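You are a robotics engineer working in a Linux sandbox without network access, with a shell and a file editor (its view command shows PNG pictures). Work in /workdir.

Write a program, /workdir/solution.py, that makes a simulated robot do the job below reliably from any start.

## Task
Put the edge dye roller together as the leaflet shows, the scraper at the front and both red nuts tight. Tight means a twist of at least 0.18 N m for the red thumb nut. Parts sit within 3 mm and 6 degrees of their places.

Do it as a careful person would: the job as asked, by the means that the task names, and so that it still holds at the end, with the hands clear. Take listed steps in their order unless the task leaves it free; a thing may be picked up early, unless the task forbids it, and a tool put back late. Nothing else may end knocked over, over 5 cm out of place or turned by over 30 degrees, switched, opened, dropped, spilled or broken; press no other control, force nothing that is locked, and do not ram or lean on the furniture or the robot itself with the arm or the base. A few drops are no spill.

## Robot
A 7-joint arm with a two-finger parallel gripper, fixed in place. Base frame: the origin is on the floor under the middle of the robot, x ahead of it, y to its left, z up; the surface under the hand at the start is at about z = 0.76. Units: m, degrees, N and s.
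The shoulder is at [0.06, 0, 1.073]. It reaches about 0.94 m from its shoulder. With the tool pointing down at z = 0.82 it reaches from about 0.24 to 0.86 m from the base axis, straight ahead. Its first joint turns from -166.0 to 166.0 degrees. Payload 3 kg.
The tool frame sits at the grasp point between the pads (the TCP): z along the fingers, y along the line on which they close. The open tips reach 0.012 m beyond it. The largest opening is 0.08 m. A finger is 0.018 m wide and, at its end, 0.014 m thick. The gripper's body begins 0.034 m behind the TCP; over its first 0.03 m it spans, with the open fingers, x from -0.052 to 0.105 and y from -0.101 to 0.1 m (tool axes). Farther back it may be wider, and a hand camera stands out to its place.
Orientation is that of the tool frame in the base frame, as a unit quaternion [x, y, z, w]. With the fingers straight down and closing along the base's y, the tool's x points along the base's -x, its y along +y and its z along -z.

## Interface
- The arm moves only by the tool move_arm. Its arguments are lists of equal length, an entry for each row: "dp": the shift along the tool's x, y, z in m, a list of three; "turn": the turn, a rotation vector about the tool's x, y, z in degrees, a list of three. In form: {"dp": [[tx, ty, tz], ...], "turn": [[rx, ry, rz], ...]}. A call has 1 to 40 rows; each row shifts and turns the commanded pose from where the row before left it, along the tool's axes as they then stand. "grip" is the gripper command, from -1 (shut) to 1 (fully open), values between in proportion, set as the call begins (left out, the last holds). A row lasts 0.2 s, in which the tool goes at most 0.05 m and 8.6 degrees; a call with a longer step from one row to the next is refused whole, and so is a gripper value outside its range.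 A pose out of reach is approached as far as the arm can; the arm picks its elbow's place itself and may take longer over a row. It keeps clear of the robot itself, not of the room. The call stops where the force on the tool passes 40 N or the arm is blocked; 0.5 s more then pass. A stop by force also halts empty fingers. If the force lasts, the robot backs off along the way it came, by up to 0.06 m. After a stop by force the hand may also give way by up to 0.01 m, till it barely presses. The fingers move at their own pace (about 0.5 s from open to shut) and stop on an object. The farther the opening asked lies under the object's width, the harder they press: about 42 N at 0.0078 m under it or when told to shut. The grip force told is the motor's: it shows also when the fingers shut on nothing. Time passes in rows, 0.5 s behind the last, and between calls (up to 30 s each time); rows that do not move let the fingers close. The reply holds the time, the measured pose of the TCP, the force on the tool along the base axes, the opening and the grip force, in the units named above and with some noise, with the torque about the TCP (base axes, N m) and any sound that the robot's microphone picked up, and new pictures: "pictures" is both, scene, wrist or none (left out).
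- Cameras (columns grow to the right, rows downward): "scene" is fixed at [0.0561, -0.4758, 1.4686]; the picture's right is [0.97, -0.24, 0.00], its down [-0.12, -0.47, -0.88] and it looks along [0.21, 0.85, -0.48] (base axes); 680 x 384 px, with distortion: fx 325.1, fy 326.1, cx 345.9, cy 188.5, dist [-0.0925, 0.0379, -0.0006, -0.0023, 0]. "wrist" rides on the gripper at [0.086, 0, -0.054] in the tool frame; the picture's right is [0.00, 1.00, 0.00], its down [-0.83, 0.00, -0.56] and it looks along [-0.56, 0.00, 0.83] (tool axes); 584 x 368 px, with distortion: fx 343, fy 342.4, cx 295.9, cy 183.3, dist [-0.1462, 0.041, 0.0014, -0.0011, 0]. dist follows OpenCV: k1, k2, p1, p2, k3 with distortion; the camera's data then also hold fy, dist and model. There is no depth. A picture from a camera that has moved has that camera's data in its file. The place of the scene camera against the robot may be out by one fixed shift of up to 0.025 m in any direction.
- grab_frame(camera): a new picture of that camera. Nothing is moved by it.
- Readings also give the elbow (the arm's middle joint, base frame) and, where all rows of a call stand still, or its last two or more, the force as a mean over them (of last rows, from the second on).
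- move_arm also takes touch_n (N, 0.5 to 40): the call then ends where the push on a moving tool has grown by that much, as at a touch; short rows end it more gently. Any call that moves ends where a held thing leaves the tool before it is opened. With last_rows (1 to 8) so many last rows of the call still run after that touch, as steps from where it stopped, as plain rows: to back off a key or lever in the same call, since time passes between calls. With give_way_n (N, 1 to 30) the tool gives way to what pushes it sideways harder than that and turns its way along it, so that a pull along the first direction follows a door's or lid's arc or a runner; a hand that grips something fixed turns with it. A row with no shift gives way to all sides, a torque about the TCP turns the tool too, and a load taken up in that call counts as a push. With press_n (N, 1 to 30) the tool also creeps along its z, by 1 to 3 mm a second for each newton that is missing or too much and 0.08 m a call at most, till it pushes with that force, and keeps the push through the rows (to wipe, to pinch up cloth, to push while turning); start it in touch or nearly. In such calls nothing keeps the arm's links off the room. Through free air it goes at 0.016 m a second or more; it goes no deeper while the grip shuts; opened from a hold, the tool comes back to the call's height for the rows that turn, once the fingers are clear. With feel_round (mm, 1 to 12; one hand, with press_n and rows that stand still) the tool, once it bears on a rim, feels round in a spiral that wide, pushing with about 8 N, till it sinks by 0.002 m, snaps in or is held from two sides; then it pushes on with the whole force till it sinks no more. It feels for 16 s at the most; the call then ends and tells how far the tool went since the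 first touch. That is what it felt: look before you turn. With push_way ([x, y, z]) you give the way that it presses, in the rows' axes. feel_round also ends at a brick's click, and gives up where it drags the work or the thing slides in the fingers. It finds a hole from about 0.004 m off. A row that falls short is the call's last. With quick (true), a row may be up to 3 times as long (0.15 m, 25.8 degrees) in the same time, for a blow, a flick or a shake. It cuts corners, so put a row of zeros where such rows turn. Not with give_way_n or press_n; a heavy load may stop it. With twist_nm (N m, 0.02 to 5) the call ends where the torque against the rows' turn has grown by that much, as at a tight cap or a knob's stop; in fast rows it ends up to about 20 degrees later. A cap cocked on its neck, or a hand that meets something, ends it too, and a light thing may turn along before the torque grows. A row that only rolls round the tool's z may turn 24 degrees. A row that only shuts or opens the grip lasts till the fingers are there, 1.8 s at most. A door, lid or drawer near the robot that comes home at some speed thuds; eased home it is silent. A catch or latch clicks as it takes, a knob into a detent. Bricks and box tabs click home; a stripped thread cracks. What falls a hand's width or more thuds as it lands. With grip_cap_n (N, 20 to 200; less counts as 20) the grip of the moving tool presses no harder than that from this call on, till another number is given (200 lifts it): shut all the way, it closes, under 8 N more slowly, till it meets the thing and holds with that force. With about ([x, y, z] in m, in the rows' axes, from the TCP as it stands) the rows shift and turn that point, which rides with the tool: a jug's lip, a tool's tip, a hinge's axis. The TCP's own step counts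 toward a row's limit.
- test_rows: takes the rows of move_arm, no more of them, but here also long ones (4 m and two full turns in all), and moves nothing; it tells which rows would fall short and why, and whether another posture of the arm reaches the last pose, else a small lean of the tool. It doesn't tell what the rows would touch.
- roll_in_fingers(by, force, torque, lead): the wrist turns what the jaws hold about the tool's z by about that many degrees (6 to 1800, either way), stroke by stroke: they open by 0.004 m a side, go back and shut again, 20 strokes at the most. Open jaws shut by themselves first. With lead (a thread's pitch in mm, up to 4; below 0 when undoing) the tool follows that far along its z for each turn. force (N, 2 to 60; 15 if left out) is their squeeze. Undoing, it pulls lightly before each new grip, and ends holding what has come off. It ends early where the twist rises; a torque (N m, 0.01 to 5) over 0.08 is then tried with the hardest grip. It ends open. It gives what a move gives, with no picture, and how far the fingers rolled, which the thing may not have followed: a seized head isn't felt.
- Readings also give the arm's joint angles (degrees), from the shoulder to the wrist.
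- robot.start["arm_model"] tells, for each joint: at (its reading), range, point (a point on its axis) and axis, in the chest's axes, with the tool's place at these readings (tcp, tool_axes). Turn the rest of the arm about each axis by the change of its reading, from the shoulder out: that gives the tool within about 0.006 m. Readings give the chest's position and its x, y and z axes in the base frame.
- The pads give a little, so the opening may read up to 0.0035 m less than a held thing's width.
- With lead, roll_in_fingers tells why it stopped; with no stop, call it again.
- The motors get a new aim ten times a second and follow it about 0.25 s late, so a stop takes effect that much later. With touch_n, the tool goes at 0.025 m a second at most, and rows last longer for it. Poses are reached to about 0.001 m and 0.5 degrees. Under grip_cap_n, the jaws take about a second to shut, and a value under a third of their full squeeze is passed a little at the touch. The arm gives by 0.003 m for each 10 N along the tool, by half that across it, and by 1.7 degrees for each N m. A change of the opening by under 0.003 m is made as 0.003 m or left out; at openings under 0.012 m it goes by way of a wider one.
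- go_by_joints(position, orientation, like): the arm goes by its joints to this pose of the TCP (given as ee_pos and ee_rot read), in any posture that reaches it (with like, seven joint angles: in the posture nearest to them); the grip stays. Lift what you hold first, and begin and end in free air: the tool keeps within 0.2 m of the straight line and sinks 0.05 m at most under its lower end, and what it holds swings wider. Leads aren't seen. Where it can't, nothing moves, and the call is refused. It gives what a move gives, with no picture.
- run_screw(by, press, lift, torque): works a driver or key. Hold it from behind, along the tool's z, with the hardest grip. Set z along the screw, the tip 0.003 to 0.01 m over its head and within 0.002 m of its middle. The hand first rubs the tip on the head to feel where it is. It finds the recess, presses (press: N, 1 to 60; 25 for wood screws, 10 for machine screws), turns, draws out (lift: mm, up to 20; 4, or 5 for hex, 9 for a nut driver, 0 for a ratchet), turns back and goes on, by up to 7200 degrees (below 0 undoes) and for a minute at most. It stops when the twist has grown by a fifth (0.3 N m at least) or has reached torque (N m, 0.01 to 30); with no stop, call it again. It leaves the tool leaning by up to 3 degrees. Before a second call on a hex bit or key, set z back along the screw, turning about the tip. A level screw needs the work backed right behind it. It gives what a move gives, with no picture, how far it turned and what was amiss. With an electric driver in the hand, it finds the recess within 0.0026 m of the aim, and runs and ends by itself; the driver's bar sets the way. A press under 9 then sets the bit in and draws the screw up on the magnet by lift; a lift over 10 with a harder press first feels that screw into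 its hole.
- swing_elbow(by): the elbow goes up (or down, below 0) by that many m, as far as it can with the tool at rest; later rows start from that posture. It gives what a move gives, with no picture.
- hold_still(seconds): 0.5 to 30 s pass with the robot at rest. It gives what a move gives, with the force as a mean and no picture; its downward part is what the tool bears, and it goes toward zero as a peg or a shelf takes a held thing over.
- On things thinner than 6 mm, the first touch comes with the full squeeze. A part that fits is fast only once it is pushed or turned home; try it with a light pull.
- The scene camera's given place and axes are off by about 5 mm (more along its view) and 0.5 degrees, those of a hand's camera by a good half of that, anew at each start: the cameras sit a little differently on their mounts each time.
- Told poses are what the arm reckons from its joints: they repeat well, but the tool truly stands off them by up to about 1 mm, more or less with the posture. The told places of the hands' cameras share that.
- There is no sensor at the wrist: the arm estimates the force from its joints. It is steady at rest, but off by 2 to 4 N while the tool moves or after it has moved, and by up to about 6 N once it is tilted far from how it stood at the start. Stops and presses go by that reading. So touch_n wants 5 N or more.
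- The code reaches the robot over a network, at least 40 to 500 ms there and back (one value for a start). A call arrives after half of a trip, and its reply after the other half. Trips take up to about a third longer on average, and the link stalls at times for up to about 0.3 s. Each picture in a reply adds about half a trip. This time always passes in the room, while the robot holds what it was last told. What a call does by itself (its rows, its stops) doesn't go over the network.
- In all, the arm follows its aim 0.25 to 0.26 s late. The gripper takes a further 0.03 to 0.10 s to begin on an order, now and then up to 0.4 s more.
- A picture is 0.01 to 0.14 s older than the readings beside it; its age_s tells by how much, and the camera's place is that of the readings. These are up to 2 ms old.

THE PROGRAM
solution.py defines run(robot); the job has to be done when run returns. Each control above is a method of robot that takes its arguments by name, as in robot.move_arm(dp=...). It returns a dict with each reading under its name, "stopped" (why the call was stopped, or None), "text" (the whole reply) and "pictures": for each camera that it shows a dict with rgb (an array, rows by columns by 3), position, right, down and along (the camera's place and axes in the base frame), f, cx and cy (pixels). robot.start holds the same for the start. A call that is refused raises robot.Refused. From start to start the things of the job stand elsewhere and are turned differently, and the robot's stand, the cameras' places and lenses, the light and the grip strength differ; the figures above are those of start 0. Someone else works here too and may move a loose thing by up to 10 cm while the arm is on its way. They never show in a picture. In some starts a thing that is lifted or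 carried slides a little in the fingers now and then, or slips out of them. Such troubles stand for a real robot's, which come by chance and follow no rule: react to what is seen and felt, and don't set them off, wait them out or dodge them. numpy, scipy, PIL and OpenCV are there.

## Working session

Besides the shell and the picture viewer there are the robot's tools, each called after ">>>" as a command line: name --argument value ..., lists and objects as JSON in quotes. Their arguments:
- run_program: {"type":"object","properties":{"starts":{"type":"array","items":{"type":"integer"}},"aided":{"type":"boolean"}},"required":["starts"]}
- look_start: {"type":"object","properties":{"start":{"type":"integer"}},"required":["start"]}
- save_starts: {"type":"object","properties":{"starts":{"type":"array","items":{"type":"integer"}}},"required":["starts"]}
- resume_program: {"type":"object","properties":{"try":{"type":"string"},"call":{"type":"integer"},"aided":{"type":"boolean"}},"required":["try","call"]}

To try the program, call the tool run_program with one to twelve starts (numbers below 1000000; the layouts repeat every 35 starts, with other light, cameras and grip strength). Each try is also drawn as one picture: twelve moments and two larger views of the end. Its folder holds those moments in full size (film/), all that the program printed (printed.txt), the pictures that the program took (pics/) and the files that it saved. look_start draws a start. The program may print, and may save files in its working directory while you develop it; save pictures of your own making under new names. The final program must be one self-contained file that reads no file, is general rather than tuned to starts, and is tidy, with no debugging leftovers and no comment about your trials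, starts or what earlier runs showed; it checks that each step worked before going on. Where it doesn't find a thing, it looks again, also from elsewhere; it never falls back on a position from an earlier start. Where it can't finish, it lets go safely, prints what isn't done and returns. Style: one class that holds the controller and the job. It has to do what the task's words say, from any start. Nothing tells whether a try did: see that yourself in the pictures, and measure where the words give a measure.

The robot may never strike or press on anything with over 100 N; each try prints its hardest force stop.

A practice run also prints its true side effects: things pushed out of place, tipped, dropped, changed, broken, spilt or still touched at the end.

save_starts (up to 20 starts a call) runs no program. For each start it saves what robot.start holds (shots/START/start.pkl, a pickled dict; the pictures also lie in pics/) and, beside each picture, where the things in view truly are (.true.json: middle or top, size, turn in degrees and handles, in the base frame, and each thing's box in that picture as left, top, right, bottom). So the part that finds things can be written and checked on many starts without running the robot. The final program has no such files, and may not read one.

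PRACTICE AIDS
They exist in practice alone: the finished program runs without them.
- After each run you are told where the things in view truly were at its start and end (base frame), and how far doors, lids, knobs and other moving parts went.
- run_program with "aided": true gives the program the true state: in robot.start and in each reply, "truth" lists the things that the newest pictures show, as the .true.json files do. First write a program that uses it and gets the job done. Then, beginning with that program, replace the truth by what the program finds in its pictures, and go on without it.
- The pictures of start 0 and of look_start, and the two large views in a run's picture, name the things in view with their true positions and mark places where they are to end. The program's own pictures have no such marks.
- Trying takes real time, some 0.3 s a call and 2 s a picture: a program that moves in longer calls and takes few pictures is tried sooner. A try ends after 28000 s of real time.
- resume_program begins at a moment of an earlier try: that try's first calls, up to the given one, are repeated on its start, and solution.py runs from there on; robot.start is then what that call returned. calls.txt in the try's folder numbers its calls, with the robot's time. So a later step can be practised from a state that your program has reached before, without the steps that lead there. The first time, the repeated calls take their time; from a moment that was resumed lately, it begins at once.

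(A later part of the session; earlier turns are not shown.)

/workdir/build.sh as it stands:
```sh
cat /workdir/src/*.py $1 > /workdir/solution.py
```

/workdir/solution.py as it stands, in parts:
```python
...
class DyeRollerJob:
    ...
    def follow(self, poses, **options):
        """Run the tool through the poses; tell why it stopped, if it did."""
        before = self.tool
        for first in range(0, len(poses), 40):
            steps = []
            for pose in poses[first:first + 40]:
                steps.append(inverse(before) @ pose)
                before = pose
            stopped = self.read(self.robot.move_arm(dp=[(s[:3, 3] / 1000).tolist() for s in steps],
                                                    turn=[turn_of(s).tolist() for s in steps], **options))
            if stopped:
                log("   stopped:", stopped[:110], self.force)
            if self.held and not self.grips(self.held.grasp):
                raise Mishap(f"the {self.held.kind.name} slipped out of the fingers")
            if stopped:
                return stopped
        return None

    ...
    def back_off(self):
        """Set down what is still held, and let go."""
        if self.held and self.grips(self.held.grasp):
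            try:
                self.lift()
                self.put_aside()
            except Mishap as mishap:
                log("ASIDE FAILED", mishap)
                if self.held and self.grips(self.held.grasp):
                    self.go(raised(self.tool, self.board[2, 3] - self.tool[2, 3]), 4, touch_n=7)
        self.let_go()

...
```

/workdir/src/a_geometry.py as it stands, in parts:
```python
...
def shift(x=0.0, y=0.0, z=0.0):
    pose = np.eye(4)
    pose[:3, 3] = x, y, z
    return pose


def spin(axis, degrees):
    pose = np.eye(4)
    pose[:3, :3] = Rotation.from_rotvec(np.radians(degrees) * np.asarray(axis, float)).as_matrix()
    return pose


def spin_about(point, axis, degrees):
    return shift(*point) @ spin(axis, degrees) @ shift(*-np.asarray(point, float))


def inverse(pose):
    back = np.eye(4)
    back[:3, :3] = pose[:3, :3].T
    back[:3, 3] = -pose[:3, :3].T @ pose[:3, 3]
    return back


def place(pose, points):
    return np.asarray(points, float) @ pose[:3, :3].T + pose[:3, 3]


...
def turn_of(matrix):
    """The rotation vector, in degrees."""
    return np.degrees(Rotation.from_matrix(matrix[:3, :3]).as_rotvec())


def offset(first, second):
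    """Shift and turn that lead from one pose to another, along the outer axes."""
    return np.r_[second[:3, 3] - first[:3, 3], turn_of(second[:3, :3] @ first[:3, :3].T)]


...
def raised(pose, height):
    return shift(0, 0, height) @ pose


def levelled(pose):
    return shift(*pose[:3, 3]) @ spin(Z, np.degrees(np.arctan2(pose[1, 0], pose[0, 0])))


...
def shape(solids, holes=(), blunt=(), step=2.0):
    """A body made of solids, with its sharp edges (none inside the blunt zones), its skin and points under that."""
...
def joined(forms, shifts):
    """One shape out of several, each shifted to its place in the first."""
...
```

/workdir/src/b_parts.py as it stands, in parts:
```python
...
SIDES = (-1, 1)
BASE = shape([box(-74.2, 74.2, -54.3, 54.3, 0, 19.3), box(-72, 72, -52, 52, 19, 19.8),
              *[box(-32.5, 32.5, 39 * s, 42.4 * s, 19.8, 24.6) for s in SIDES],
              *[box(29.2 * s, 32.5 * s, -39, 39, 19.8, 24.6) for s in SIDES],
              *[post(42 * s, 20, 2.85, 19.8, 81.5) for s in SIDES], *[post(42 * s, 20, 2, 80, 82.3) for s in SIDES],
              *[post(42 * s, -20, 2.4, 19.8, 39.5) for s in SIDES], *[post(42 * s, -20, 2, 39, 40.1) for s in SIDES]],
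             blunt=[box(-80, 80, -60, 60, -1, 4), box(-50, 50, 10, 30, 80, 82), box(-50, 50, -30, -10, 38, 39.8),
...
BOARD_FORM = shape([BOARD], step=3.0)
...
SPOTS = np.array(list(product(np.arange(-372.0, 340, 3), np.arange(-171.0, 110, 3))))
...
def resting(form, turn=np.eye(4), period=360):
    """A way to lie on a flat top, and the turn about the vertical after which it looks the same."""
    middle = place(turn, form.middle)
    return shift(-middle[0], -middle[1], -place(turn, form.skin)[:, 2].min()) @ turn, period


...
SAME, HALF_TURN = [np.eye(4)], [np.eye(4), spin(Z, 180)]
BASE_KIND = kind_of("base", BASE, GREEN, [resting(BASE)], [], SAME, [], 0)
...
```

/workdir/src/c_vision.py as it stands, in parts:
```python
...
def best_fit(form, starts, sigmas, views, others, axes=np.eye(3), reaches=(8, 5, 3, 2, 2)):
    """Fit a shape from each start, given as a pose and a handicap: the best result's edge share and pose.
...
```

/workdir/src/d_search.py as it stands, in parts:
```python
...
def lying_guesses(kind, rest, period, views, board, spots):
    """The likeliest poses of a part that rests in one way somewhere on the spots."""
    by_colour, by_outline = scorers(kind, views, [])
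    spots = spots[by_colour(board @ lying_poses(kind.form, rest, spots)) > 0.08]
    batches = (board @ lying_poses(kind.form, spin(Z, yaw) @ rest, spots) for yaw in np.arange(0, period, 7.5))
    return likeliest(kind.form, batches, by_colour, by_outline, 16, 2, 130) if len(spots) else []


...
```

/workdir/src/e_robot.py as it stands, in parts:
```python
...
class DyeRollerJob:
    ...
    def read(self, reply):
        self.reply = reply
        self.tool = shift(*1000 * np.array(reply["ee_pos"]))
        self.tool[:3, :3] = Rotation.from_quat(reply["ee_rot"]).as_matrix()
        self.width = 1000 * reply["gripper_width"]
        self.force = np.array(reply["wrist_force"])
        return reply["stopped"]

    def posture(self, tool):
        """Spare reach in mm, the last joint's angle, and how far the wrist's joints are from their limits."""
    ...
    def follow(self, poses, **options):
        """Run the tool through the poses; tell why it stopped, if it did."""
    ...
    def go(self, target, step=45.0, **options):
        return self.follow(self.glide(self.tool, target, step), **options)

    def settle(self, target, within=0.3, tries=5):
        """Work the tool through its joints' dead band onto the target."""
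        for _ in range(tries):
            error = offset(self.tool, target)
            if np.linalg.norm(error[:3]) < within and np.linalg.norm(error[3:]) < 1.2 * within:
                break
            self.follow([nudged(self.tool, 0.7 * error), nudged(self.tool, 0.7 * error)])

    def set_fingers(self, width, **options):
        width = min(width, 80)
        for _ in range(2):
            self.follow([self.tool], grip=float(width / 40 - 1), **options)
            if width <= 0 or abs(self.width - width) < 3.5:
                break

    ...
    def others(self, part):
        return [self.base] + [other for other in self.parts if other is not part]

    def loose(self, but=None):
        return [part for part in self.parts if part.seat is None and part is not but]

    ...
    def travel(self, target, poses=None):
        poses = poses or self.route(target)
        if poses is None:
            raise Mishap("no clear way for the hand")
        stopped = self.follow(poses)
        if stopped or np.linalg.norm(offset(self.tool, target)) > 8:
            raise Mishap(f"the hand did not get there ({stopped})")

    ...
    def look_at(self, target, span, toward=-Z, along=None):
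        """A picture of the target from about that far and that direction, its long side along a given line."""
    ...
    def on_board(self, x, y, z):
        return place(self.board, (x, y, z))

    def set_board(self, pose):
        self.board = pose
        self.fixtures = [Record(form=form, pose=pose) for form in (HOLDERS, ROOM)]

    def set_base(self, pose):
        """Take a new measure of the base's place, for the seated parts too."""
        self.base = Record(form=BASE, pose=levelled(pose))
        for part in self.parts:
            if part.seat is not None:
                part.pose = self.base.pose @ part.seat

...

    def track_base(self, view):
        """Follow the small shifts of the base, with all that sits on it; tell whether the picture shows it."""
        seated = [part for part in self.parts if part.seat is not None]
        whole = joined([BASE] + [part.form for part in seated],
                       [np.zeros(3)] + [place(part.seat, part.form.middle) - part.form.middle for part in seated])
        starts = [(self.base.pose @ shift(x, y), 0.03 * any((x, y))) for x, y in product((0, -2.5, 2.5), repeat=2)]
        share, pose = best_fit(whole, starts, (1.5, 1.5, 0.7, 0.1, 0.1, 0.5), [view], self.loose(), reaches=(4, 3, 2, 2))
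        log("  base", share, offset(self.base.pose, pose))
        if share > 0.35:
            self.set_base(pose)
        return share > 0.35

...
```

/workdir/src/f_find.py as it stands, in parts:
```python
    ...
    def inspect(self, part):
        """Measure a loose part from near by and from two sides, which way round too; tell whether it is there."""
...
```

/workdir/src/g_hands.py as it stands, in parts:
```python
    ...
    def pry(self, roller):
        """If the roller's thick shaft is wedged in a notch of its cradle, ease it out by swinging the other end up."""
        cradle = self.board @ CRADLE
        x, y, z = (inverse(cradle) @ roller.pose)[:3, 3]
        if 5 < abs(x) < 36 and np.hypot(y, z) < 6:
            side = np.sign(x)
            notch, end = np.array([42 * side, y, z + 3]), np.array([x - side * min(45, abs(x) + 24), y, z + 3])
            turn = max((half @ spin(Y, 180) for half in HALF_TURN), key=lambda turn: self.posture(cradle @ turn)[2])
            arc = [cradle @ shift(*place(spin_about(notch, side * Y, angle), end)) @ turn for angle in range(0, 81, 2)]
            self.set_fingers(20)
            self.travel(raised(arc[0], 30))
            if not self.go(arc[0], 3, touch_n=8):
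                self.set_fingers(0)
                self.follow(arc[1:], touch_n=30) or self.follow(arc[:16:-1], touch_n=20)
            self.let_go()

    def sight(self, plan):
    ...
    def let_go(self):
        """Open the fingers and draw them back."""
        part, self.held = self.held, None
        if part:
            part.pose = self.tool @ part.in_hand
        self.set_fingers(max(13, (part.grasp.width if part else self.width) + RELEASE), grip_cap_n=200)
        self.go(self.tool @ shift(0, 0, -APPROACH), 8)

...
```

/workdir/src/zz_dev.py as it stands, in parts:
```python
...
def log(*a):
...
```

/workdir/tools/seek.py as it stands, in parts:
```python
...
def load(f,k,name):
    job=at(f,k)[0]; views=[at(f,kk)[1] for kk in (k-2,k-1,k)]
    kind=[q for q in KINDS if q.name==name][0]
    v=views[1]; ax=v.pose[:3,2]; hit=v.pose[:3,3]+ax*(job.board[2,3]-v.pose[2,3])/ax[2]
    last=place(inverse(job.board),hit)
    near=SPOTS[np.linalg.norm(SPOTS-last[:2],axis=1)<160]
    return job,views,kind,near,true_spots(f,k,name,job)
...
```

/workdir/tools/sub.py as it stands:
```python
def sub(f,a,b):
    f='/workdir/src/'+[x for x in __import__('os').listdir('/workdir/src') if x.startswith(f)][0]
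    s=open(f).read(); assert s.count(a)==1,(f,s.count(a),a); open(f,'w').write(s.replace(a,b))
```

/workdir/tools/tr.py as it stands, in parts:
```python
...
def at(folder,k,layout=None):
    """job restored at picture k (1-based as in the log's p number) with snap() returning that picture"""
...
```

```bash
cd /workdir; cat tools/tr.py; cat tools/sub.py; grep -n "BASE SOUGHT\|MISHAP\|UNSEATED" runs/034_start53/log.txt | head -30; ls runs | tail -12
```

```text
from dev import *
def at(folder,k,layout=None):
    """job restored at picture k (1-based as in the log's p number) with snap() returning that picture"""
    layout=int(folder.split('start')[1])%35
    job=restore(Record(start=None),folder,k-1,layout)
    fs=sorted(glob.glob(f'/workdir/runs/{folder}/pics/*_wrist.png'),key=lambda f:int(os.path.basename(f).split('_')[0]))
    n=len(pickle.load(open(f'/workdir/runs/{folder}/trace.pkl','rb')))
    f=fs[len(fs)-n+k-1]
    view=make_view(loadpic(f)); view.name=f
    view.pose=view.told@job.mount; view.tool=view.told@inverse(job.camera_on_tool); view.hand=[fingers_at(view.tool,job.width)]
    view.wood=wood_colour(view,job.board)
    job.snap=lambda: view
    return job,view
def sub(f,a,b):
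    f='/workdir/src/'+[x for x in __import__('os').listdir('/workdir/src') if x.startswith(f)][0]
    s=open(f).read(); assert s.count(a)==1,(f,s.count(a),a); open(f,'w').write(s.replace(a,b))
119:[c179 p52] MISHAP the roller sticks
121:[c187 p55] BASE SOUGHT 0.28 [-18.75  23.84   9.79   0.03   0.     2.08]
130:[c203 p63] UNSEATED dye tank
131:[c203 p63] UNSEATED scraper
132:[c203 p63] UNSEATED bearing block
133:[c203 p63] UNSEATED bearing block
135:[c207 p65] MISHAP the dye tank is not where it was
137:[c215 p68] BASE SOUGHT 0.28 [-18.5   24.09   9.44   0.01  -0.01   2.01]
149:[c248 p84] MISHAP the dye tank is not where it was
151:[c256 p87] BASE SOUGHT 0.28 [-16.95  27.2    3.18   0.01   0.01   2.97]
158:[c273 p95] MISHAP the dye tank is not where it was
160:[c281 p98] BASE SOUGHT 0.28 [-18.52  23.91   9.66   0.02  -0.01   2.22]
168:[c303 p106] MISHAP the dye tank was not gripped
170:[c311 p109] BASE SOUGHT 0.27 [-18.31  24.02   9.01   0.01   0.01   2.15]
183:[c357 p125] MISHAP the roller sticks
185:[c365 p128] BASE SOUGHT 0.27 [-19.3   23.01   9.42   0.02  -0.     2.17]
198:[c407 p144] MISHAP the roller sticks
200:[c415 p147] BASE SOUGHT 0.28 [-18.74  23.84   9.09   0.01   0.01   2.09]
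213:[c458 p163] MISHAP the roller sticks
215:[c466 p166] BASE SOUGHT 0.28 [-18.6   24.1    8.69   0.     0.02   2.1 ]
228:[c509 p182] MISHAP the roller sticks
230:[c517 p185] BASE SOUGHT 0.27 [-19.32  22.82   8.96   0.02   0.     2.14]
243:[c561 p201] MISHAP the roller sticks
245:[c569 p204] BASE SOUGHT 0.27 [-19.77  22.58   8.91   0.02   0.01   1.26]
258:[c613 p220] MISHAP the roller sticks
260:[c621 p223] BASE SOUGHT 0.27 [-20.04  22.52   8.93   0.03   0.01   0.49]
273:[c663 p239] MISHAP the roller sticks
275:[c671 p242] BASE SOUGHT 0.27 [-20.16  22.47   9.02   0.02  -0.02   1.79]
288:[c712 p258] MISHAP the roller sticks
030_start21
030_start24
030_start25
030_start29
030_start6
031_start18
032_start18
033_start18
034_start18
034_start53
035_start18
036_start18
```

```bash
cd /workdir; export OMP_NUM_THREADS=1 OPENBLAS_NUM_THREADS=1; cat tools/t16.py; sh build.sh; cd tools; python t16.py 034_start53 1 2 53 54 55 60; cat dev.py | head -60
```

```text
from tr import *
# t16.py folder scale cols k... : whole pictures with the state recorded at the next picture
f=sys.argv[1]; L=[]
n=len(pickle.load(open(f'/workdir/runs/{f}/trace.pkl','rb')))
for k in map(int,sys.argv[4:]):
    job,v=at(f,k)
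    nxt=restore(Record(start=None),f,min(k,n-1),int(f.split('start')[1])%35)
    if nxt.held: nxt.held.pose=v.tool@nxt.held.in_hand
    im=overlay(v,nxt.parts+[nxt.base],s=float(sys.argv[2])); cv2.putText(im,str(k),(10,30),0,1,(0,255,255),2); L.append(im)
cv2.imwrite('/workdir/view/a.png',grid(L,int(sys.argv[3])))
import sys,json,glob,pickle,os
sys.path.insert(0,'/workdir')
src=''.join(open(f).read() for f in sorted(glob.glob('/workdir/src/*.py')))
exec(compile(src,'all','exec'))
np.set_printoptions(suppress=True,precision=2,linewidth=200)
def loadpic(f):
    d=json.load(open(f[:-4]+'.json')); d['rgb']=cv2.imread(f)[:,:,::-1].copy(); return d
CAM0=shift(86,0,-55); CAM0[:3,:3]=np.c_[[0,1,0],[-.8267,0,-.5626],[-.5626,0,.8267]]
def loadview(f,width=80):
    v=make_view(loadpic(f)); v.name=f
    if 'wrist' in f: v.hand=[fingers_at(v.told@inverse(CAM0),width)]
    return v
def overlay(v,bodies,others=(),s=2,crop=None):
    im=cv2.resize(v.rgb[:,:,::-1],None,fx=s,fy=s,interpolation=cv2.INTER_CUBIC); im=(255*(np.clip(im,0,255)/255)**.8).astype(np.uint8).copy()
    for b in bodies:
        m=match_edges(v,b,[o for o in [*bodies,*others] if o is not b],2); e,t,_,w=edge_errors(m,.8)
        for p,tt in zip(project(v,w),t):
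            cv2.circle(im,tuple(int(x) for x in np.round(((p+.5)*s-.5)*8)),6,(0,255,0) if tt>.4 else (0,0,255),-1,cv2.LINE_AA,3)
    if crop is not None:
        c=project(v,crop[0]); im=cv2.getRectSubPix(im,crop[1],tuple(float(x) for x in c*s))
    return im[::-1,::-1].copy()
def grid(L,cols):
    L=list(L)
    while len(L)%cols: L.append(L[0]*0)
    return np.vstack([np.hstack(L[i:i+cols]) for i in range(0,len(L),cols)])
FORMS={'dye tank':('tank',TANK,15),'orange scraper':('scraper',SCRAPER,19),'bearing block':('block',BLOCK,22),'brass roller':('roller',ROLLER,0),'fence plate':('plate',PLATE,8),'red thumb nut':('nut',NUT,12.5)}
def truth(s):
    th={}
    for c in ('scene','wrist'):
        for t in json.load(open(f'/workdir/shots/{s%35}/pics/000_{c}.true.json'))['things']: th[(t['name'],tuple(t['centre']))]=t
    T=list(th.values()); sc=[t for t in T if t['name']=='orange scraper'][0]
    base=shift(*(np.array(sc['centre'])*1000-[0,0,19]))@spin(Z,sc['yaw'])@shift(260,90,0)
    B=[Record(name=FORMS[t['name']][0],form=FORMS[t['name']][1],tilt=t['tilt'],pose=shift(*np.array(t['centre'])*1000)@spin(Z,t['yaw'])@shift(0,0,-FORMS[t['name']][2])) for t in T if t['name'] in FORMS]
    return base,B
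```

View /workdir/view/a.png

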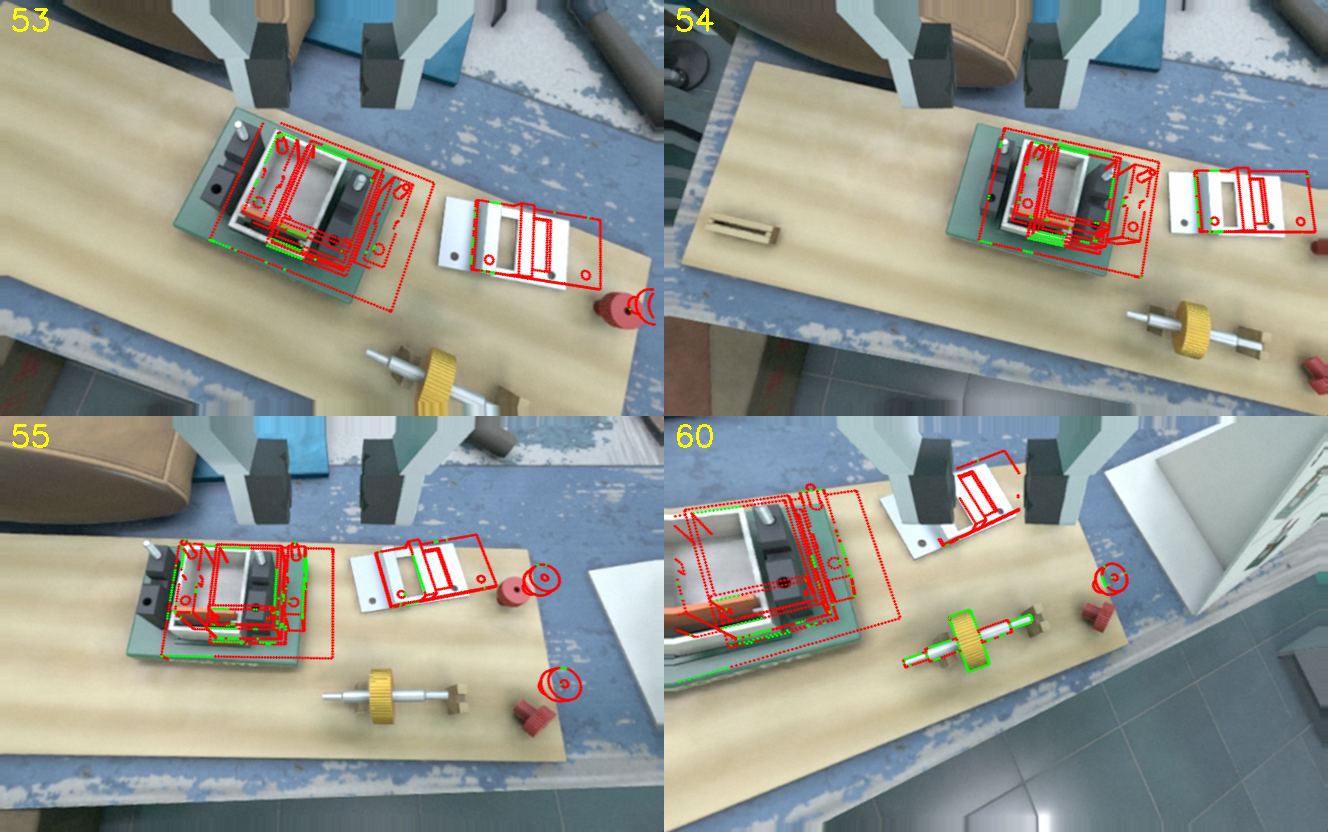

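```bash
cd /workdir/tools; export OMP_NUM_THREADS=1 OPENBLAS_NUM_THREADS=1; cat > /tmp/a.py <<'E'
from tr import *
import time
for ks in ((54,55),(67,68),(86,87),(222,223)):
    job,v1=at('034_start53',ks[0]); _,v2=at('034_start53',ks[1]); views=[v1,v2]
    axes=job.board[:3,:3]
    seated=[p for p in job.parts if p.seat is not None]
    if ks[0]==54: keep=seated
    seated=keep
    whole = joined([BASE] + [part.form for part in seated],[np.zeros(3)] + [place(part.seat, part.form.middle) - part.form.middle for part in seated])
    t=time.time()
    G=[pose for pose in lying_guesses(BASE_KIND, *resting(BASE), views, job.board, SPOTS) if pose[:3, 1] @ axes[:, 1] > 0.5]
    print(len(G),time.time()-t)
    for g in G:
        s,p=best_fit(whole,[(g,0)],(6,6,1,.1,.1,4),views,[])
        print(offset(np.eye(4),inverse(job.board)@g),round(s,2),offset(np.eye(4),inverse(job.board)@p))
    print([ (e['name'],e['centre'],e['yaw']) for e in pickle.load(open('/workdir/runs/034_start53/trace.pkl','rb'))[ks[1]-1]['truth'] if 'base' in e['name'] or 'board' in e['name']], job.board[:3,3], turn_of(job.board))
E
PYTHONPATH=.:$PYTHONPATH python /tmp/a.py
```

```text
6 0.9531822204589844
[-33.   6.   0.   0.   0.   0.] 0.38 [-28.79   0.58   0.42   0.02   0.03  -4.47]
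[-24. -12.   0.   0.   0.   0.] 0.43 [-29.3   -6.82   0.55  -0.2    0.06  -4.36]
[-24.  24.   0.   0.   0. -30.] 0.09 [-20.02  22.92  -1.02  -0.01   0.03 -31.74]
[-45. -12.   0.   0.   0. -30.] 0.13 [-44.08 -10.67  -1.11   0.02  -0.02 -26.86]
[57. 12.  0.  0.  0. 15.] 0.1 [57.34 10.14 -0.36  0.01 -0.02 20.67]
[-30. -60.   0.   0.   0.   0.] 0.12 [-33.45 -62.05   0.31   0.05   0.06  -4.06]
[('dye roller base', [0.618, 0.42, 0.81], -49.0), ('dye roller board', [0.597, 0.4, 0.778], -47.0)] [641.41 401.91 769.47] [  0.     0.   -45.04]
5 0.9708340167999268
[-33.   6.   0.   0.   0.   0.] 0.38 [-28.97   0.51   0.13   0.04   0.02  -4.48]
[-33.  -15.    0.    0.    0.  -22.5] 0.2 [-31.57 -15.48   1.38   0.04  -0.02 -17.98]
[-24.  24.   0.   0.   0. -30.] 0.09 [-20.22  23.1    0.04  -0.02   0.03 -31.64]
[54.  9.  0.  0.  0. 15.] 0.12 [56.06  4.44  0.54  0.02 -0.03 15.  ]
[-30. -66.   0.   0.   0.   0.] 0.1 [-31.51 -66.4   -0.13  -0.01   0.01   0.25]
[('dye roller base', [0.618, 0.42, 0.81], -49.0), ('dye roller board', [0.597, 0.4, 0.778], -47.0)] [641.41 401.91 769.47] [  0.     0.   -45.04]
6 1.1928515434265137
[-33.   6.   0.   0.   0.   0.] 0.38 [-29.05   0.71  -0.05   0.03   0.06  -4.52]
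[-24.  24.   0.   0.   0. -30.] 0.09 [-20.75  22.41  -0.53  -0.02   0.01 -30.56]
[-33.  -15.    0.    0.    0.  -22.5] 0.21 [-31.74 -15.34   1.21   0.03  -0.01 -18.22]
[54.  9.  0.  0.  0. 15.] 0.12 [56.15  4.81  0.56  0.03 -0.04 15.02]
[-51.   -3.    0.    0.    0.   -7.5] 0.23 [-47.31  -1.27   0.21  -0.06  -0.01  -5.5 ]
[-30. -60.   0.   0.   0.   0.] 0.12 [-33.9  -62.04  -0.     0.04   0.07  -4.33]
[('dye roller base', [0.618, 0.42, 0.81], -49.0), ('dye roller board', [0.597, 0.4, 0.778], -47.0)] [641.41 401.91 769.47] [  0.     0.   -45.04]
5 1.0445842742919922
[-33.   3.   0.   0.   0.   0.] 0.62 [-29.48  -4.85   0.07  -0.01   0.03  -4.56]
[-33.  -18.    0.    0.    0.  -22.5] 0.21 [-31.9  -17.35   0.61   0.01  -0.01 -18.41]
[-24.  27.   0.   0.   0. -30.] 0.09 [-19.5   25.7    0.65  -0.01   0.01 -32.27]
[54.  9.  0.  0.  0. 15.] 0.1 [54.29  8.99  1.49  0.01 -0.02 15.31]
[-30. -63.   0.   0.   0.   0.] 0.12 [-34.39 -64.17   0.21   0.03   0.06  -4.57]
[('dye roller base', [0.617, 0.419, 0.81], -50.0), ('dye roller board', [0.595, 0.4, 0.778], -48.0)] [641.41 401.91 769.47] [  0.     0.   -45.04]
```

```bash
cd /workdir/tools; export OMP_NUM_THREADS=1 OPENBLAS_NUM_THREADS=1; cat > /tmp/e.py <<'E'
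from sub import sub
s=open('/workdir/src/e_robot.py').read()
i=s.index('    def track_base(self, view):')
new='''    def assembly(self):
        """The base and all that sits on it, as one shape."""
        seated = [part for part in self.parts if part.seat is not None]
        return joined([BASE] + [part.form for part in seated],
                      [np.zeros(3)] + [place(part.seat, part.form.middle) - part.form.middle for part in seated])

    def track_base(self, view):
        """Follow the small shifts of the base; tell whether the picture shows it."""
        starts = [(self.base.pose @ shift(x, y), 0.03 * any((x, y))) for x, y in product((0, -2.5, 2.5), repeat=2)]
        share, pose = best_fit(self.assembly(), starts, (1.5, 1.5, 0.7, 0.1, 0.1, 0.5), [view], self.loose(),
                               reaches=(4, 3, 2, 2))
        log("  base", share, offset(self.base.pose, pose))
        if share > 0.35:
            self.set_base(pose)
        return share > 0.35

    def check_base(self):
        """Make sure of the base's place. If it has been pushed away, look for it, and whether the board went along."""
        axes, before = self.board[:3, :3], self.base.pose
        if self.track_base(self.look_at(place(before, 30 * Z), 260, axes @ (0, 0.2, -1))):
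            if np.linalg.norm(offset(before, self.base.pose)) < 3:
                return
        views = [self.look_at(self.on_board(70 * side, -20, 0), 330, axes @ (0, 0.15, -1), axes[:, 0]) for side in SIDES]
        poses = [self.base.pose] + [pose for pose in lying_guesses(BASE_KIND, *resting(BASE), views, self.board, SPOTS)
                                    if pose[:3, 1] @ axes[:, 1] > 0.5]
        for step in (8, 4, 0):
            share, pose = best_fit(self.assembly(), [(pose, 0) for pose in poses], (6, 6, 1, 0.1, 0.1, 4), views, [])
            poses = [pose @ shift(x, y) for x, y in product((0, -step, step), repeat=2)]
        log("BASE SOUGHT", share, offset(before, pose))
        if share > 0.35:
            self.set_base(pose)
            starts = [(self.board, 0), (self.base.pose @ inverse(before) @ self.board, 0)]
            board = levelled(best_fit(BOARD_FORM, starts, (2, 2, 0.1, 0.1, 0.1, 1), views, self.others(None))[1])
            log("BOARD", offset(self.board, board))
            for part in self.loose():
                part.pose = board @ inverse(self.board) @ part.pose
            self.set_board(board)
'''
open('/workdir/src/e_robot.py','w').write(s[:i]+new)
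sub('g_','''        if 5 < abs(x) < 36 and np.hypot(y, z) < 6:
            side = np.sign(x)
            notch, end = np.array([42 * side, y, z + 3]), np.array([x - side * min(45, abs(x) + 24), y, z + 3])
            turn = max((half @ spin(Y, 180) for half in HALF_TURN), key=lambda turn: self.posture(cradle @ turn)[2])
            arc = [cradle @ shift(*place(spin_about(notch, side * Y, angle), end)) @ turn for angle in range(0, 81, 2)]
            self.set_fingers(20)
            self.travel(raised(arc[0], 30))
            if not self.go(arc[0], 3, touch_n=8):
                self.set_fingers(0)
                self.follow(arc[1:], touch_n=30) or self.follow(arc[:16:-1], touch_n=20)
            self.let_go()
''','''        if 5 < abs(x) < 36 and np.hypot(y, z) < 10 and self.inspect(roller):
            pose = inverse(cradle) @ roller.pose
            side, (x, y, z), along = np.sign(x), pose[:3, 3] - Z, pose[:3, 0] / pose[0, 0]
            notch, end = ((x, y, z) + step * along for step in (42 * side - x, -side * min(45, abs(x) + 24)))
            turn = max((half @ spin(Y, 180) for half in HALF_TURN), key=lambda turn: self.posture(cradle @ turn)[2])
            arc = [cradle @ shift(*place(spin_about(notch, side * Y, angle), end)) @ turn
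                   for angle in np.arange(0, 76, 0.25)]
            self.set_fingers(20)
            self.travel(raised(arc[0], 30))
            self.settle(raised(arc[0], 30))
            if not self.go(arc[0], 3, touch_n=8):
                self.settle(arc[0], 0.5, 3)
                self.set_fingers(0)
                if not self.follow(arc[1:]):
                    self.follow(arc[:180:-8], touch_n=10)
                log("PRIED", self.width, self.force)
            self.let_go()
''')
E
PYTHONPATH=. python /tmp/e.py
cat > /tmp/a.py <<'E'
from tr import *
job0,_=at('034_start53',53)
for ks in ((53,54,55),(66,67,68),(85,86,87),(221,222,223)):
    job,v=at('034_start53',53)
    V=[at('034_start53',k)[1] for k in ks]
    job.look_at=lambda *a: V.pop(0)
    job.check_base()
    print(job.base.pose[:3,3],turn_of(job.base.pose),job.board[:3,3],turn_of(job.board), place(job.board,(0,-30,0)))
E
PYTHONPATH=.:$PYTHONPATH python /tmp/a.py
```

```text
[c187 p0] BASE SOUGHT 0.62 [-21.68  18.23   0.65  -0.21   0.21  -2.32]
[c187 p0] BOARD [-21.85  19.39   0.11   0.     0.    -2.38]
[618.58 420.17 769.96] [  0.     0.   -49.34] [619.56 421.3  769.58] [  0.     0.   -47.42] [597.48 401.   769.58]
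[c215 p0] BASE SOUGHT 0.62 [-21.84  18.35   0.33  -0.14   0.11  -2.34]
[c215 p0] BOARD [-22.38  19.57  -0.19   0.     0.    -2.39]
[618.42 420.29 769.63] [  0.     0.   -49.36] [619.04 421.49 769.28] [  0.     0.   -47.42] [596.95 401.19 769.28]
[c256 p0] BASE SOUGHT 0.62 [-21.7   18.57   0.18  -0.1    0.15  -2.32]
[c256 p0] BOARD [-21.93  19.43  -0.31   0.     0.    -2.38]
[618.55 420.51 769.48] [  0.     0.   -49.34] [619.49 421.34 769.15] [  0.     0.   -47.42] [597.4  401.04 769.15]
[c621 p0] BASE SOUGHT 0.62 [-23.15  17.4    0.25   0.01   0.06  -2.58]
[c621 p0] BOARD [-23.33  18.76  -0.19   0.     0.    -2.65]
[617.1  419.34 769.56] [  0.    0.  -49.6] [618.08 420.67 769.28] [  0.     0.   -47.69] [595.89 400.47 769.28]
```

```bash
cd /workdir; cat > tidy.py <<'E'
import glob,re,ast
s=''.join(open(f).read() for f in sorted(glob.glob('/workdir/src/*.py')) if 'zz_dev' not in f)
s=s.replace('''            if stopped:
                log("   stopped:", stopped[:110], self.force)
''','')
s=s.replace('''            except Mishap as mishap:
                log("ASIDE FAILED", mishap)
''','''            except Mishap:
''')
s=''.join(l for l in s.splitlines(True) if not l.lstrip().startswith('log('))
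s=s.rstrip()+'\n'
ast.parse(s)
assert not re.search(r'(?<![.\w])log\(',s)
open('/workdir/solution.py','w').write(s)
print(len(s.splitlines()),'lines; longest',max(map(len,s.splitlines())), sum(len(l)>120 for l in s.splitlines()),'over 120')
E
python tidy.py; python -m pyflakes solution.py 2>&1 | head; head -5 solution.py; python -c "
import time;t=time.time();import solution;print(time.time()-t)"
```

```text
1614 lines; longest 127 16 over 120
python3.13: No module named pyflakes
from collections import Counter
from contextlib import suppress
from itertools import product
from types import SimpleNamespace as Record

2.8922386169433594
```

```bash
cd /workdir; cp -r src src_old5; sh build.sh
```

```text
(no output)
```

>>> run_program --starts '[88,91,94,95,97,98,99,101]'

```text
start 88: the program ran to its end; ended at 1208 s after 567 calls; force stops 0; side effects: none; picture: runs/037_start88/film.png
truly, at the start (base frame, m): dye tank middle [0.575, 0.521, 0.784], turned -11.0 degrees; orange scraper middle [0.394, 0.521, 0.788], turned -45.0 degrees; bearing block middle [0.404, 0.589, 0.791], turned 64.0 degrees; bearing block middle [0.442, 0.477, 0.791], turned 119.0 degrees; brass roller middle [0.684, 0.239, 0.795], turned -45.0 degrees; fence plate middle [0.794, 0.299, 0.777], turned 146.0 degrees; red thumb nut middle [0.772, 0.15, 0.781], turned -45.0 degrees; red thumb nut middle [0.846, 0.217, 0.781], turned -45.0 degrees
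truly, at the end (base frame, m): dye tank middle [0.635, 0.398, 0.804], turned -46.0 degrees; orange scraper middle [0.618, 0.381, 0.812], turned -46.0 degrees; bearing block middle [0.664, 0.369, 0.811], turned -46.0 degrees; bearing block middle [0.605, 0.428, 0.811], turned 134.0 degrees; brass roller middle [0.635, 0.398, 0.825], turned -46.0 degrees; fence plate middle [0.634, 0.398, 0.841], turned -46.0 degrees; red thumb nut middle [0.62, 0.443, 0.849], turned -56.0 degrees; red thumb nut middle [0.679, 0.383, 0.849], turned -80.0 degrees; dye roller base middle [0.635, 0.399, 0.81], turned -46.0 degrees; dye roller board middle [0.615, 0.379, 0.778], turned -46.0 degrees; cobbler's hammer middle [0.953, 0.443, 0.774], turned -84.0 degrees
[c180 p53] PRIED 5.7 [-2.1  2.5 -2.9]
[c182 p53] MISHAP the roller sticks
[c190 p56] BASE SOUGHT 0.63 [-5.27  0.18  0.3  -0.05  0.01 -0.76]
[c190 p56] BOARD [-4.58  0.84 -0.43  0.    0.   -0.7 ]
The dye roller is assembled.

start 91: the program ran to its end; ended at 1506 s after 667 calls; force stops 0; side effects: none; picture: runs/037_start91/film.png
truly, at the start (base frame, m): dye tank middle [0.512, 0.412, 0.784], turned 32.0 degrees; orange scraper middle [0.429, 0.557, 0.788], turned -45.0 degrees; bearing block middle [0.564, 0.525, 0.791], turned 151.0 degrees; bearing block middle [0.524, 0.556, 0.791], turned 112.0 degrees; brass roller middle [0.737, 0.256, 0.794], turned -45.0 degrees; fence plate middle [0.8, 0.293, 0.777], turned 134.0 degrees; red thumb nut middle [0.807, 0.186, 0.781], turned -45.0 degrees; red thumb nut middle [0.882, 0.253, 0.781], turned -45.0 degrees
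truly, at the end (base frame, m): dye tank middle [0.68, 0.442, 0.804], turned -45.0 degrees; orange scraper middle [0.663, 0.424, 0.812], turned -45.0 degrees; bearing block middle [0.65, 0.471, 0.811], turned 135.0 degrees; bearing block middle [0.71, 0.411, 0.811], turned 135.0 degrees; brass roller middle [0.681, 0.442, 0.825], turned -45.0 degrees; fence plate middle [0.68, 0.442, 0.841], turned -45.0 degrees; red thumb nut middle [0.723, 0.425, 0.849], turned 97.0 degrees; red thumb nut middle [0.664, 0.485, 0.849], turned -32.0 degrees; dye roller base middle [0.679, 0.441, 0.81], turned -45.0 degrees; dye roller board middle [0.657, 0.418, 0.778], turned -45.0 degrees; cobbler's hammer middle [0.988, 0.478, 0.774], turned -84.0 degrees
[c154 p52] MISHAP the roller slipped out of the fingers
[c246 p80] MISHAP the thumb nut slipped out of the fingers
[c273 p92] MISHAP the thumb nut is not where it was
[c440 p127] NO GRASP thumb nut
[c440 p127] PARK thumb nut 33.17 45.6 [  4.47   0.     9.45   0.   -24.     0.  ] [ -42.59 -124.09   21.93  -57.16  -96.9   -41.  ]
[c468 p134] MISHAP the thumb nut is not where it was
The dye roller is assembled.

start 94: the program ran to its end; ended at 1248 s after 594 calls; force stops 0; side effects: none; picture: runs/037_start94/film.png
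truly, at the start (base frame, m): dye tank middle [0.531, 0.475, 0.784], turned 116.0 degrees; orange scraper middle [0.394, 0.521, 0.788], turned -45.0 degrees; bearing block middle [0.593, 0.299, 0.791], turned 179.0 degrees; bearing block middle [0.491, 0.541, 0.791], turned -51.0 degrees; brass roller middle [0.701, 0.221, 0.794], turned -45.0 degrees; fence plate middle [0.775, 0.286, 0.777], turned -36.0 degrees; red thumb nut middle [0.772, 0.15, 0.781], turned -45.0 degrees; red thumb nut middle [0.846, 0.217, 0.781], turned -45.0 degrees
truly, at the end (base frame, m): dye tank middle [0.643, 0.405, 0.804], turned -45.0 degrees; orange scraper middle [0.626, 0.388, 0.812], turned -45.0 degrees; bearing block middle [0.672, 0.375, 0.811], turned 135.0 degrees; bearing block middle [0.613, 0.435, 0.811], turned -45.0 degrees; brass roller middle [0.643, 0.405, 0.825], turned -45.0 degrees; fence plate middle [0.643, 0.405, 0.841], turned -45.0 degrees; red thumb nut middle [0.686, 0.389, 0.849], turned 1.0 degrees; red thumb nut middle [0.627, 0.448, 0.849], turned -66.0 degrees; dye roller base middle [0.642, 0.404, 0.81], turned -45.0 degrees; dye roller board middle [0.62, 0.383, 0.778], turned -45.0 degrees; cobbler's hammer middle [0.953, 0.443, 0.774], turned -84.0 degrees
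[c206 p66] MISHAP the thumb nut is not where it was
[c379 p101] PARK thumb nut 46.43 34.6 [ -7.52   2.74  19.5   15.69  89.   -15.69] [-117.76 -110.04    6.89   82.33   -3.47 -125.71]
The dye roller is assembled.

start 95: the program ran to its end; ended at 1433 s after 597 calls; force stops 0; side effects: none; picture: runs/037_start95/film.png
truly, at the start (base frame, m): dye tank middle [0.59, 0.475, 0.784], turned -101.0 degrees; orange scraper middle [0.464, 0.521, 0.788], turned -45.0 degrees; bearing block middle [0.501, 0.565, 0.791], turned 156.0 degrees; bearing block middle [0.558, 0.386, 0.791], turned -44.0 degrees; brass roller middle [0.772, 0.221, 0.794], turned -45.0 degrees; fence plate middle [0.872, 0.302, 0.777], turned -134.0 degrees; red thumb nut middle [0.843, 0.15, 0.781], turned -45.0 degrees; red thumb nut middle [0.917, 0.217, 0.781], turned -45.0 degrees; dye roller board middle [0.691, 0.38, 0.778], turned -45.0 degrees; dye roller base middle [0.712, 0.401, 0.81], turned -45.0 degrees
truly, at the end (base frame, m): dye tank middle [0.716, 0.407, 0.804], turned -45.0 degrees; orange scraper middle [0.699, 0.39, 0.812], turned -45.0 degrees; bearing block middle [0.687, 0.437, 0.811], turned 135.0 degrees; bearing block middle [0.746, 0.377, 0.811], turned -45.0 degrees; brass roller middle [0.717, 0.408, 0.825], turned -45.0 degrees; fence plate middle [0.716, 0.407, 0.841], turned -45.0 degrees; red thumb nut middle [0.701, 0.451, 0.849], turned -64.0 degrees; red thumb nut middle [0.76, 0.391, 0.849], turned -101.0 degrees; dye roller base middle [0.716, 0.407, 0.81], turned -45.0 degrees; dye roller board middle [0.692, 0.384, 0.778], turned -45.0 degrees; cobbler's hammer middle [1.024, 0.443, 0.774], turned -84.0 degrees
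[c60 p20] MISHAP the scraper slipped out of the fingers
[c213 p69] MISHAP the fence plate slipped out of the fingers
The dye roller is assembled.

start 97: the program ran to its end; ended at 1105 s after 512 calls; force stops 0; side effects: none; picture: runs/037_start97/film.png
truly, at the start (base frame, m): dye tank middle [0.53, 0.495, 0.784], turned 89.0 degrees; orange scraper middle [0.358, 0.486, 0.788], turned -45.0 degrees; bearing block middle [0.298, 0.495, 0.791], turned -148.0 degrees; bearing block middle [0.569, 0.265, 0.791], turned -160.0 degrees; brass roller middle [0.666, 0.186, 0.794], turned -45.0 degrees; fence plate middle [0.762, 0.283, 0.777], turned -20.0 degrees; red thumb nut middle [0.737, 0.115, 0.781], turned -45.0 degrees; red thumb nut middle [0.811, 0.182, 0.781], turned -45.0 degrees; dye roller board middle [0.585, 0.345, 0.778], turned -45.0 degrees; dye roller base middle [0.606, 0.366, 0.81], turned -45.0 degrees
truly, at the end (base frame, m): dye tank middle [0.609, 0.368, 0.804], turned -45.0 degrees; orange scraper middle [0.593, 0.349, 0.812], turned -45.0 degrees; bearing block middle [0.58, 0.397, 0.811], turned 135.0 degrees; bearing block middle [0.639, 0.337, 0.811], turned 135.0 degrees; brass roller middle [0.61, 0.367, 0.825], turned -45.0 degrees; fence plate middle [0.61, 0.367, 0.841], turned -45.0 degrees; red thumb nut middle [0.653, 0.352, 0.849], turned -90.0 degrees; red thumb nut middle [0.594, 0.411, 0.849], turned -57.0 degrees; dye roller base middle [0.609, 0.367, 0.81], turned -45.0 degrees; dye roller board middle [0.587, 0.345, 0.778], turned -45.0 degrees; cobbler's hammer middle [0.918, 0.408, 0.774], turned -84.0 degrees
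The dye roller is assembled.

start 98: the program ran to its end; ended at 1236 s after 531 calls; force stops 0; side effects: none; picture: runs/037_start98/film.png
truly, at the start (base frame, m): dye tank middle [0.555, 0.421, 0.784], turned 148.0 degrees; orange scraper middle [0.394, 0.45, 0.788], turned -45.0 degrees; bearing block middle [0.431, 0.528, 0.791], turned -144.0 degrees; bearing block middle [0.487, 0.384, 0.791], turned 50.0 degrees; brass roller middle [0.701, 0.15, 0.794], turned -45.0 degrees; fence plate middle [0.776, 0.224, 0.777], turned -45.0 degrees; red thumb nut middle [0.772, 0.079, 0.781], turned -45.0 degrees; red thumb nut middle [0.846, 0.146, 0.781], turned -45.0 degrees; dye roller board middle [0.62, 0.309, 0.778], turned -45.0 degrees
truly, at the end (base frame, m): dye tank middle [0.646, 0.335, 0.804], turned -46.0 degrees; orange scraper middle [0.628, 0.318, 0.812], turned -46.0 degrees; bearing block middle [0.617, 0.365, 0.811], turned 134.0 degrees; bearing block middle [0.675, 0.304, 0.811], turned 133.0 degrees; brass roller middle [0.646, 0.335, 0.825], turned -46.0 degrees; fence plate middle [0.646, 0.335, 0.841], turned -46.0 degrees; red thumb nut middle [0.689, 0.317, 0.849], turned -94.0 degrees; red thumb nut middle [0.631, 0.378, 0.849], turned -66.0 degrees; dye roller base middle [0.646, 0.334, 0.81], turned -46.0 degrees; dye roller board middle [0.623, 0.313, 0.778], turned -45.0 degrees; cobbler's hammer middle [0.953, 0.372, 0.774], turned -84.0 degrees
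The dye roller is assembled.

start 99: the program ran to its end; ended at 1428 s after 585 calls; force stops 0; side effects: none; picture: runs/037_start99/film.png
truly, at the start (base frame, m): dye tank middle [0.408, 0.511, 0.784], turned 48.0 degrees; orange scraper middle [0.323, 0.592, 0.788], turned -45.0 degrees; bearing block middle [0.459, 0.429, 0.791], turned 87.0 degrees; bearing block middle [0.347, 0.639, 0.791], turned -118.0 degrees; brass roller middle [0.631, 0.292, 0.794], turned -45.0 degrees; fence plate middle [0.726, 0.332, 0.777], turned 48.0 degrees; red thumb nut middle [0.701, 0.221, 0.781], turned -45.0 degrees; red thumb nut middle [0.776, 0.288, 0.781], turned -45.0 degrees
truly, at the end (base frame, m): dye tank middle [0.57, 0.469, 0.804], turned -45.0 degrees; orange scraper middle [0.553, 0.451, 0.812], turned -45.0 degrees; bearing block middle [0.6, 0.439, 0.811], turned 135.0 degrees; bearing block middle [0.54, 0.498, 0.811], turned -45.0 degrees; brass roller middle [0.57, 0.468, 0.825], turned -44.0 degrees; fence plate middle [0.57, 0.468, 0.841], turned -45.0 degrees; red thumb nut middle [0.614, 0.454, 0.849], turned -77.0 degrees; red thumb nut middle [0.554, 0.513, 0.849], turned -41.0 degrees; dye roller base middle [0.57, 0.469, 0.81], turned -45.0 degrees; dye roller board middle [0.55, 0.448, 0.778], turned -45.0 degrees; cobbler's hammer middle [0.882, 0.514, 0.774], turned -84.0 degrees
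[c64 p20] MISHAP the scraper slipped out of the fingers
[c88 p31] PARK scraper 93.22 66 [  0.    11.    30.    69.28 -69.28  69.28] [-276.89  -79.28   13.53   81.     46.55   46.55]
[c114 p38] PARK scraper 64.37 66 [  0.     9.4   31.94 106.65 106.65 -34.65] [-28.   -65.26   0.61  -0.    37.42 176.07]
The dye roller is assembled.

start 101: the program ran to its end; ended at 1093 s after 510 calls; force stops 0; side effects: none; picture: runs/037_start101/film.png
truly, at the start (base frame, m): dye tank middle [0.535, 0.352, 0.784], turned 126.0 degrees; orange scraper middle [0.429, 0.415, 0.788], turned -45.0 degrees; bearing block middle [0.52, 0.554, 0.791], turned -142.0 degrees; bearing block middle [0.639, 0.152, 0.791], turned 61.0 degrees; brass roller middle [0.737, 0.115, 0.794], turned -45.0 degrees; fence plate middle [0.853, 0.213, 0.777], turned -43.0 degrees; red thumb nut middle [0.808, 0.044, 0.781], turned -45.0 degrees; red thumb nut middle [0.882, 0.111, 0.781], turned -45.0 degrees
truly, at the end (base frame, m): dye tank middle [0.68, 0.298, 0.804], turned -46.0 degrees; orange scraper middle [0.662, 0.282, 0.812], turned -46.0 degrees; bearing block middle [0.709, 0.267, 0.811], turned 134.0 degrees; bearing block middle [0.651, 0.328, 0.811], turned 134.0 degrees; brass roller middle [0.68, 0.298, 0.825], turned -46.0 degrees; fence plate middle [0.68, 0.297, 0.841], turned -46.0 degrees; red thumb nut middle [0.665, 0.341, 0.849], turned -74.0 degrees; red thumb nut middle [0.723, 0.281, 0.849], turned -76.0 degrees; dye roller base middle [0.68, 0.297, 0.81], turned -46.0 degrees; dye roller board middle [0.658, 0.276, 0.778], turned -45.0 degrees; cobbler's hammer middle [0.988, 0.337, 0.774], turned -84.0 degrees
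The dye roller is assembled.
```

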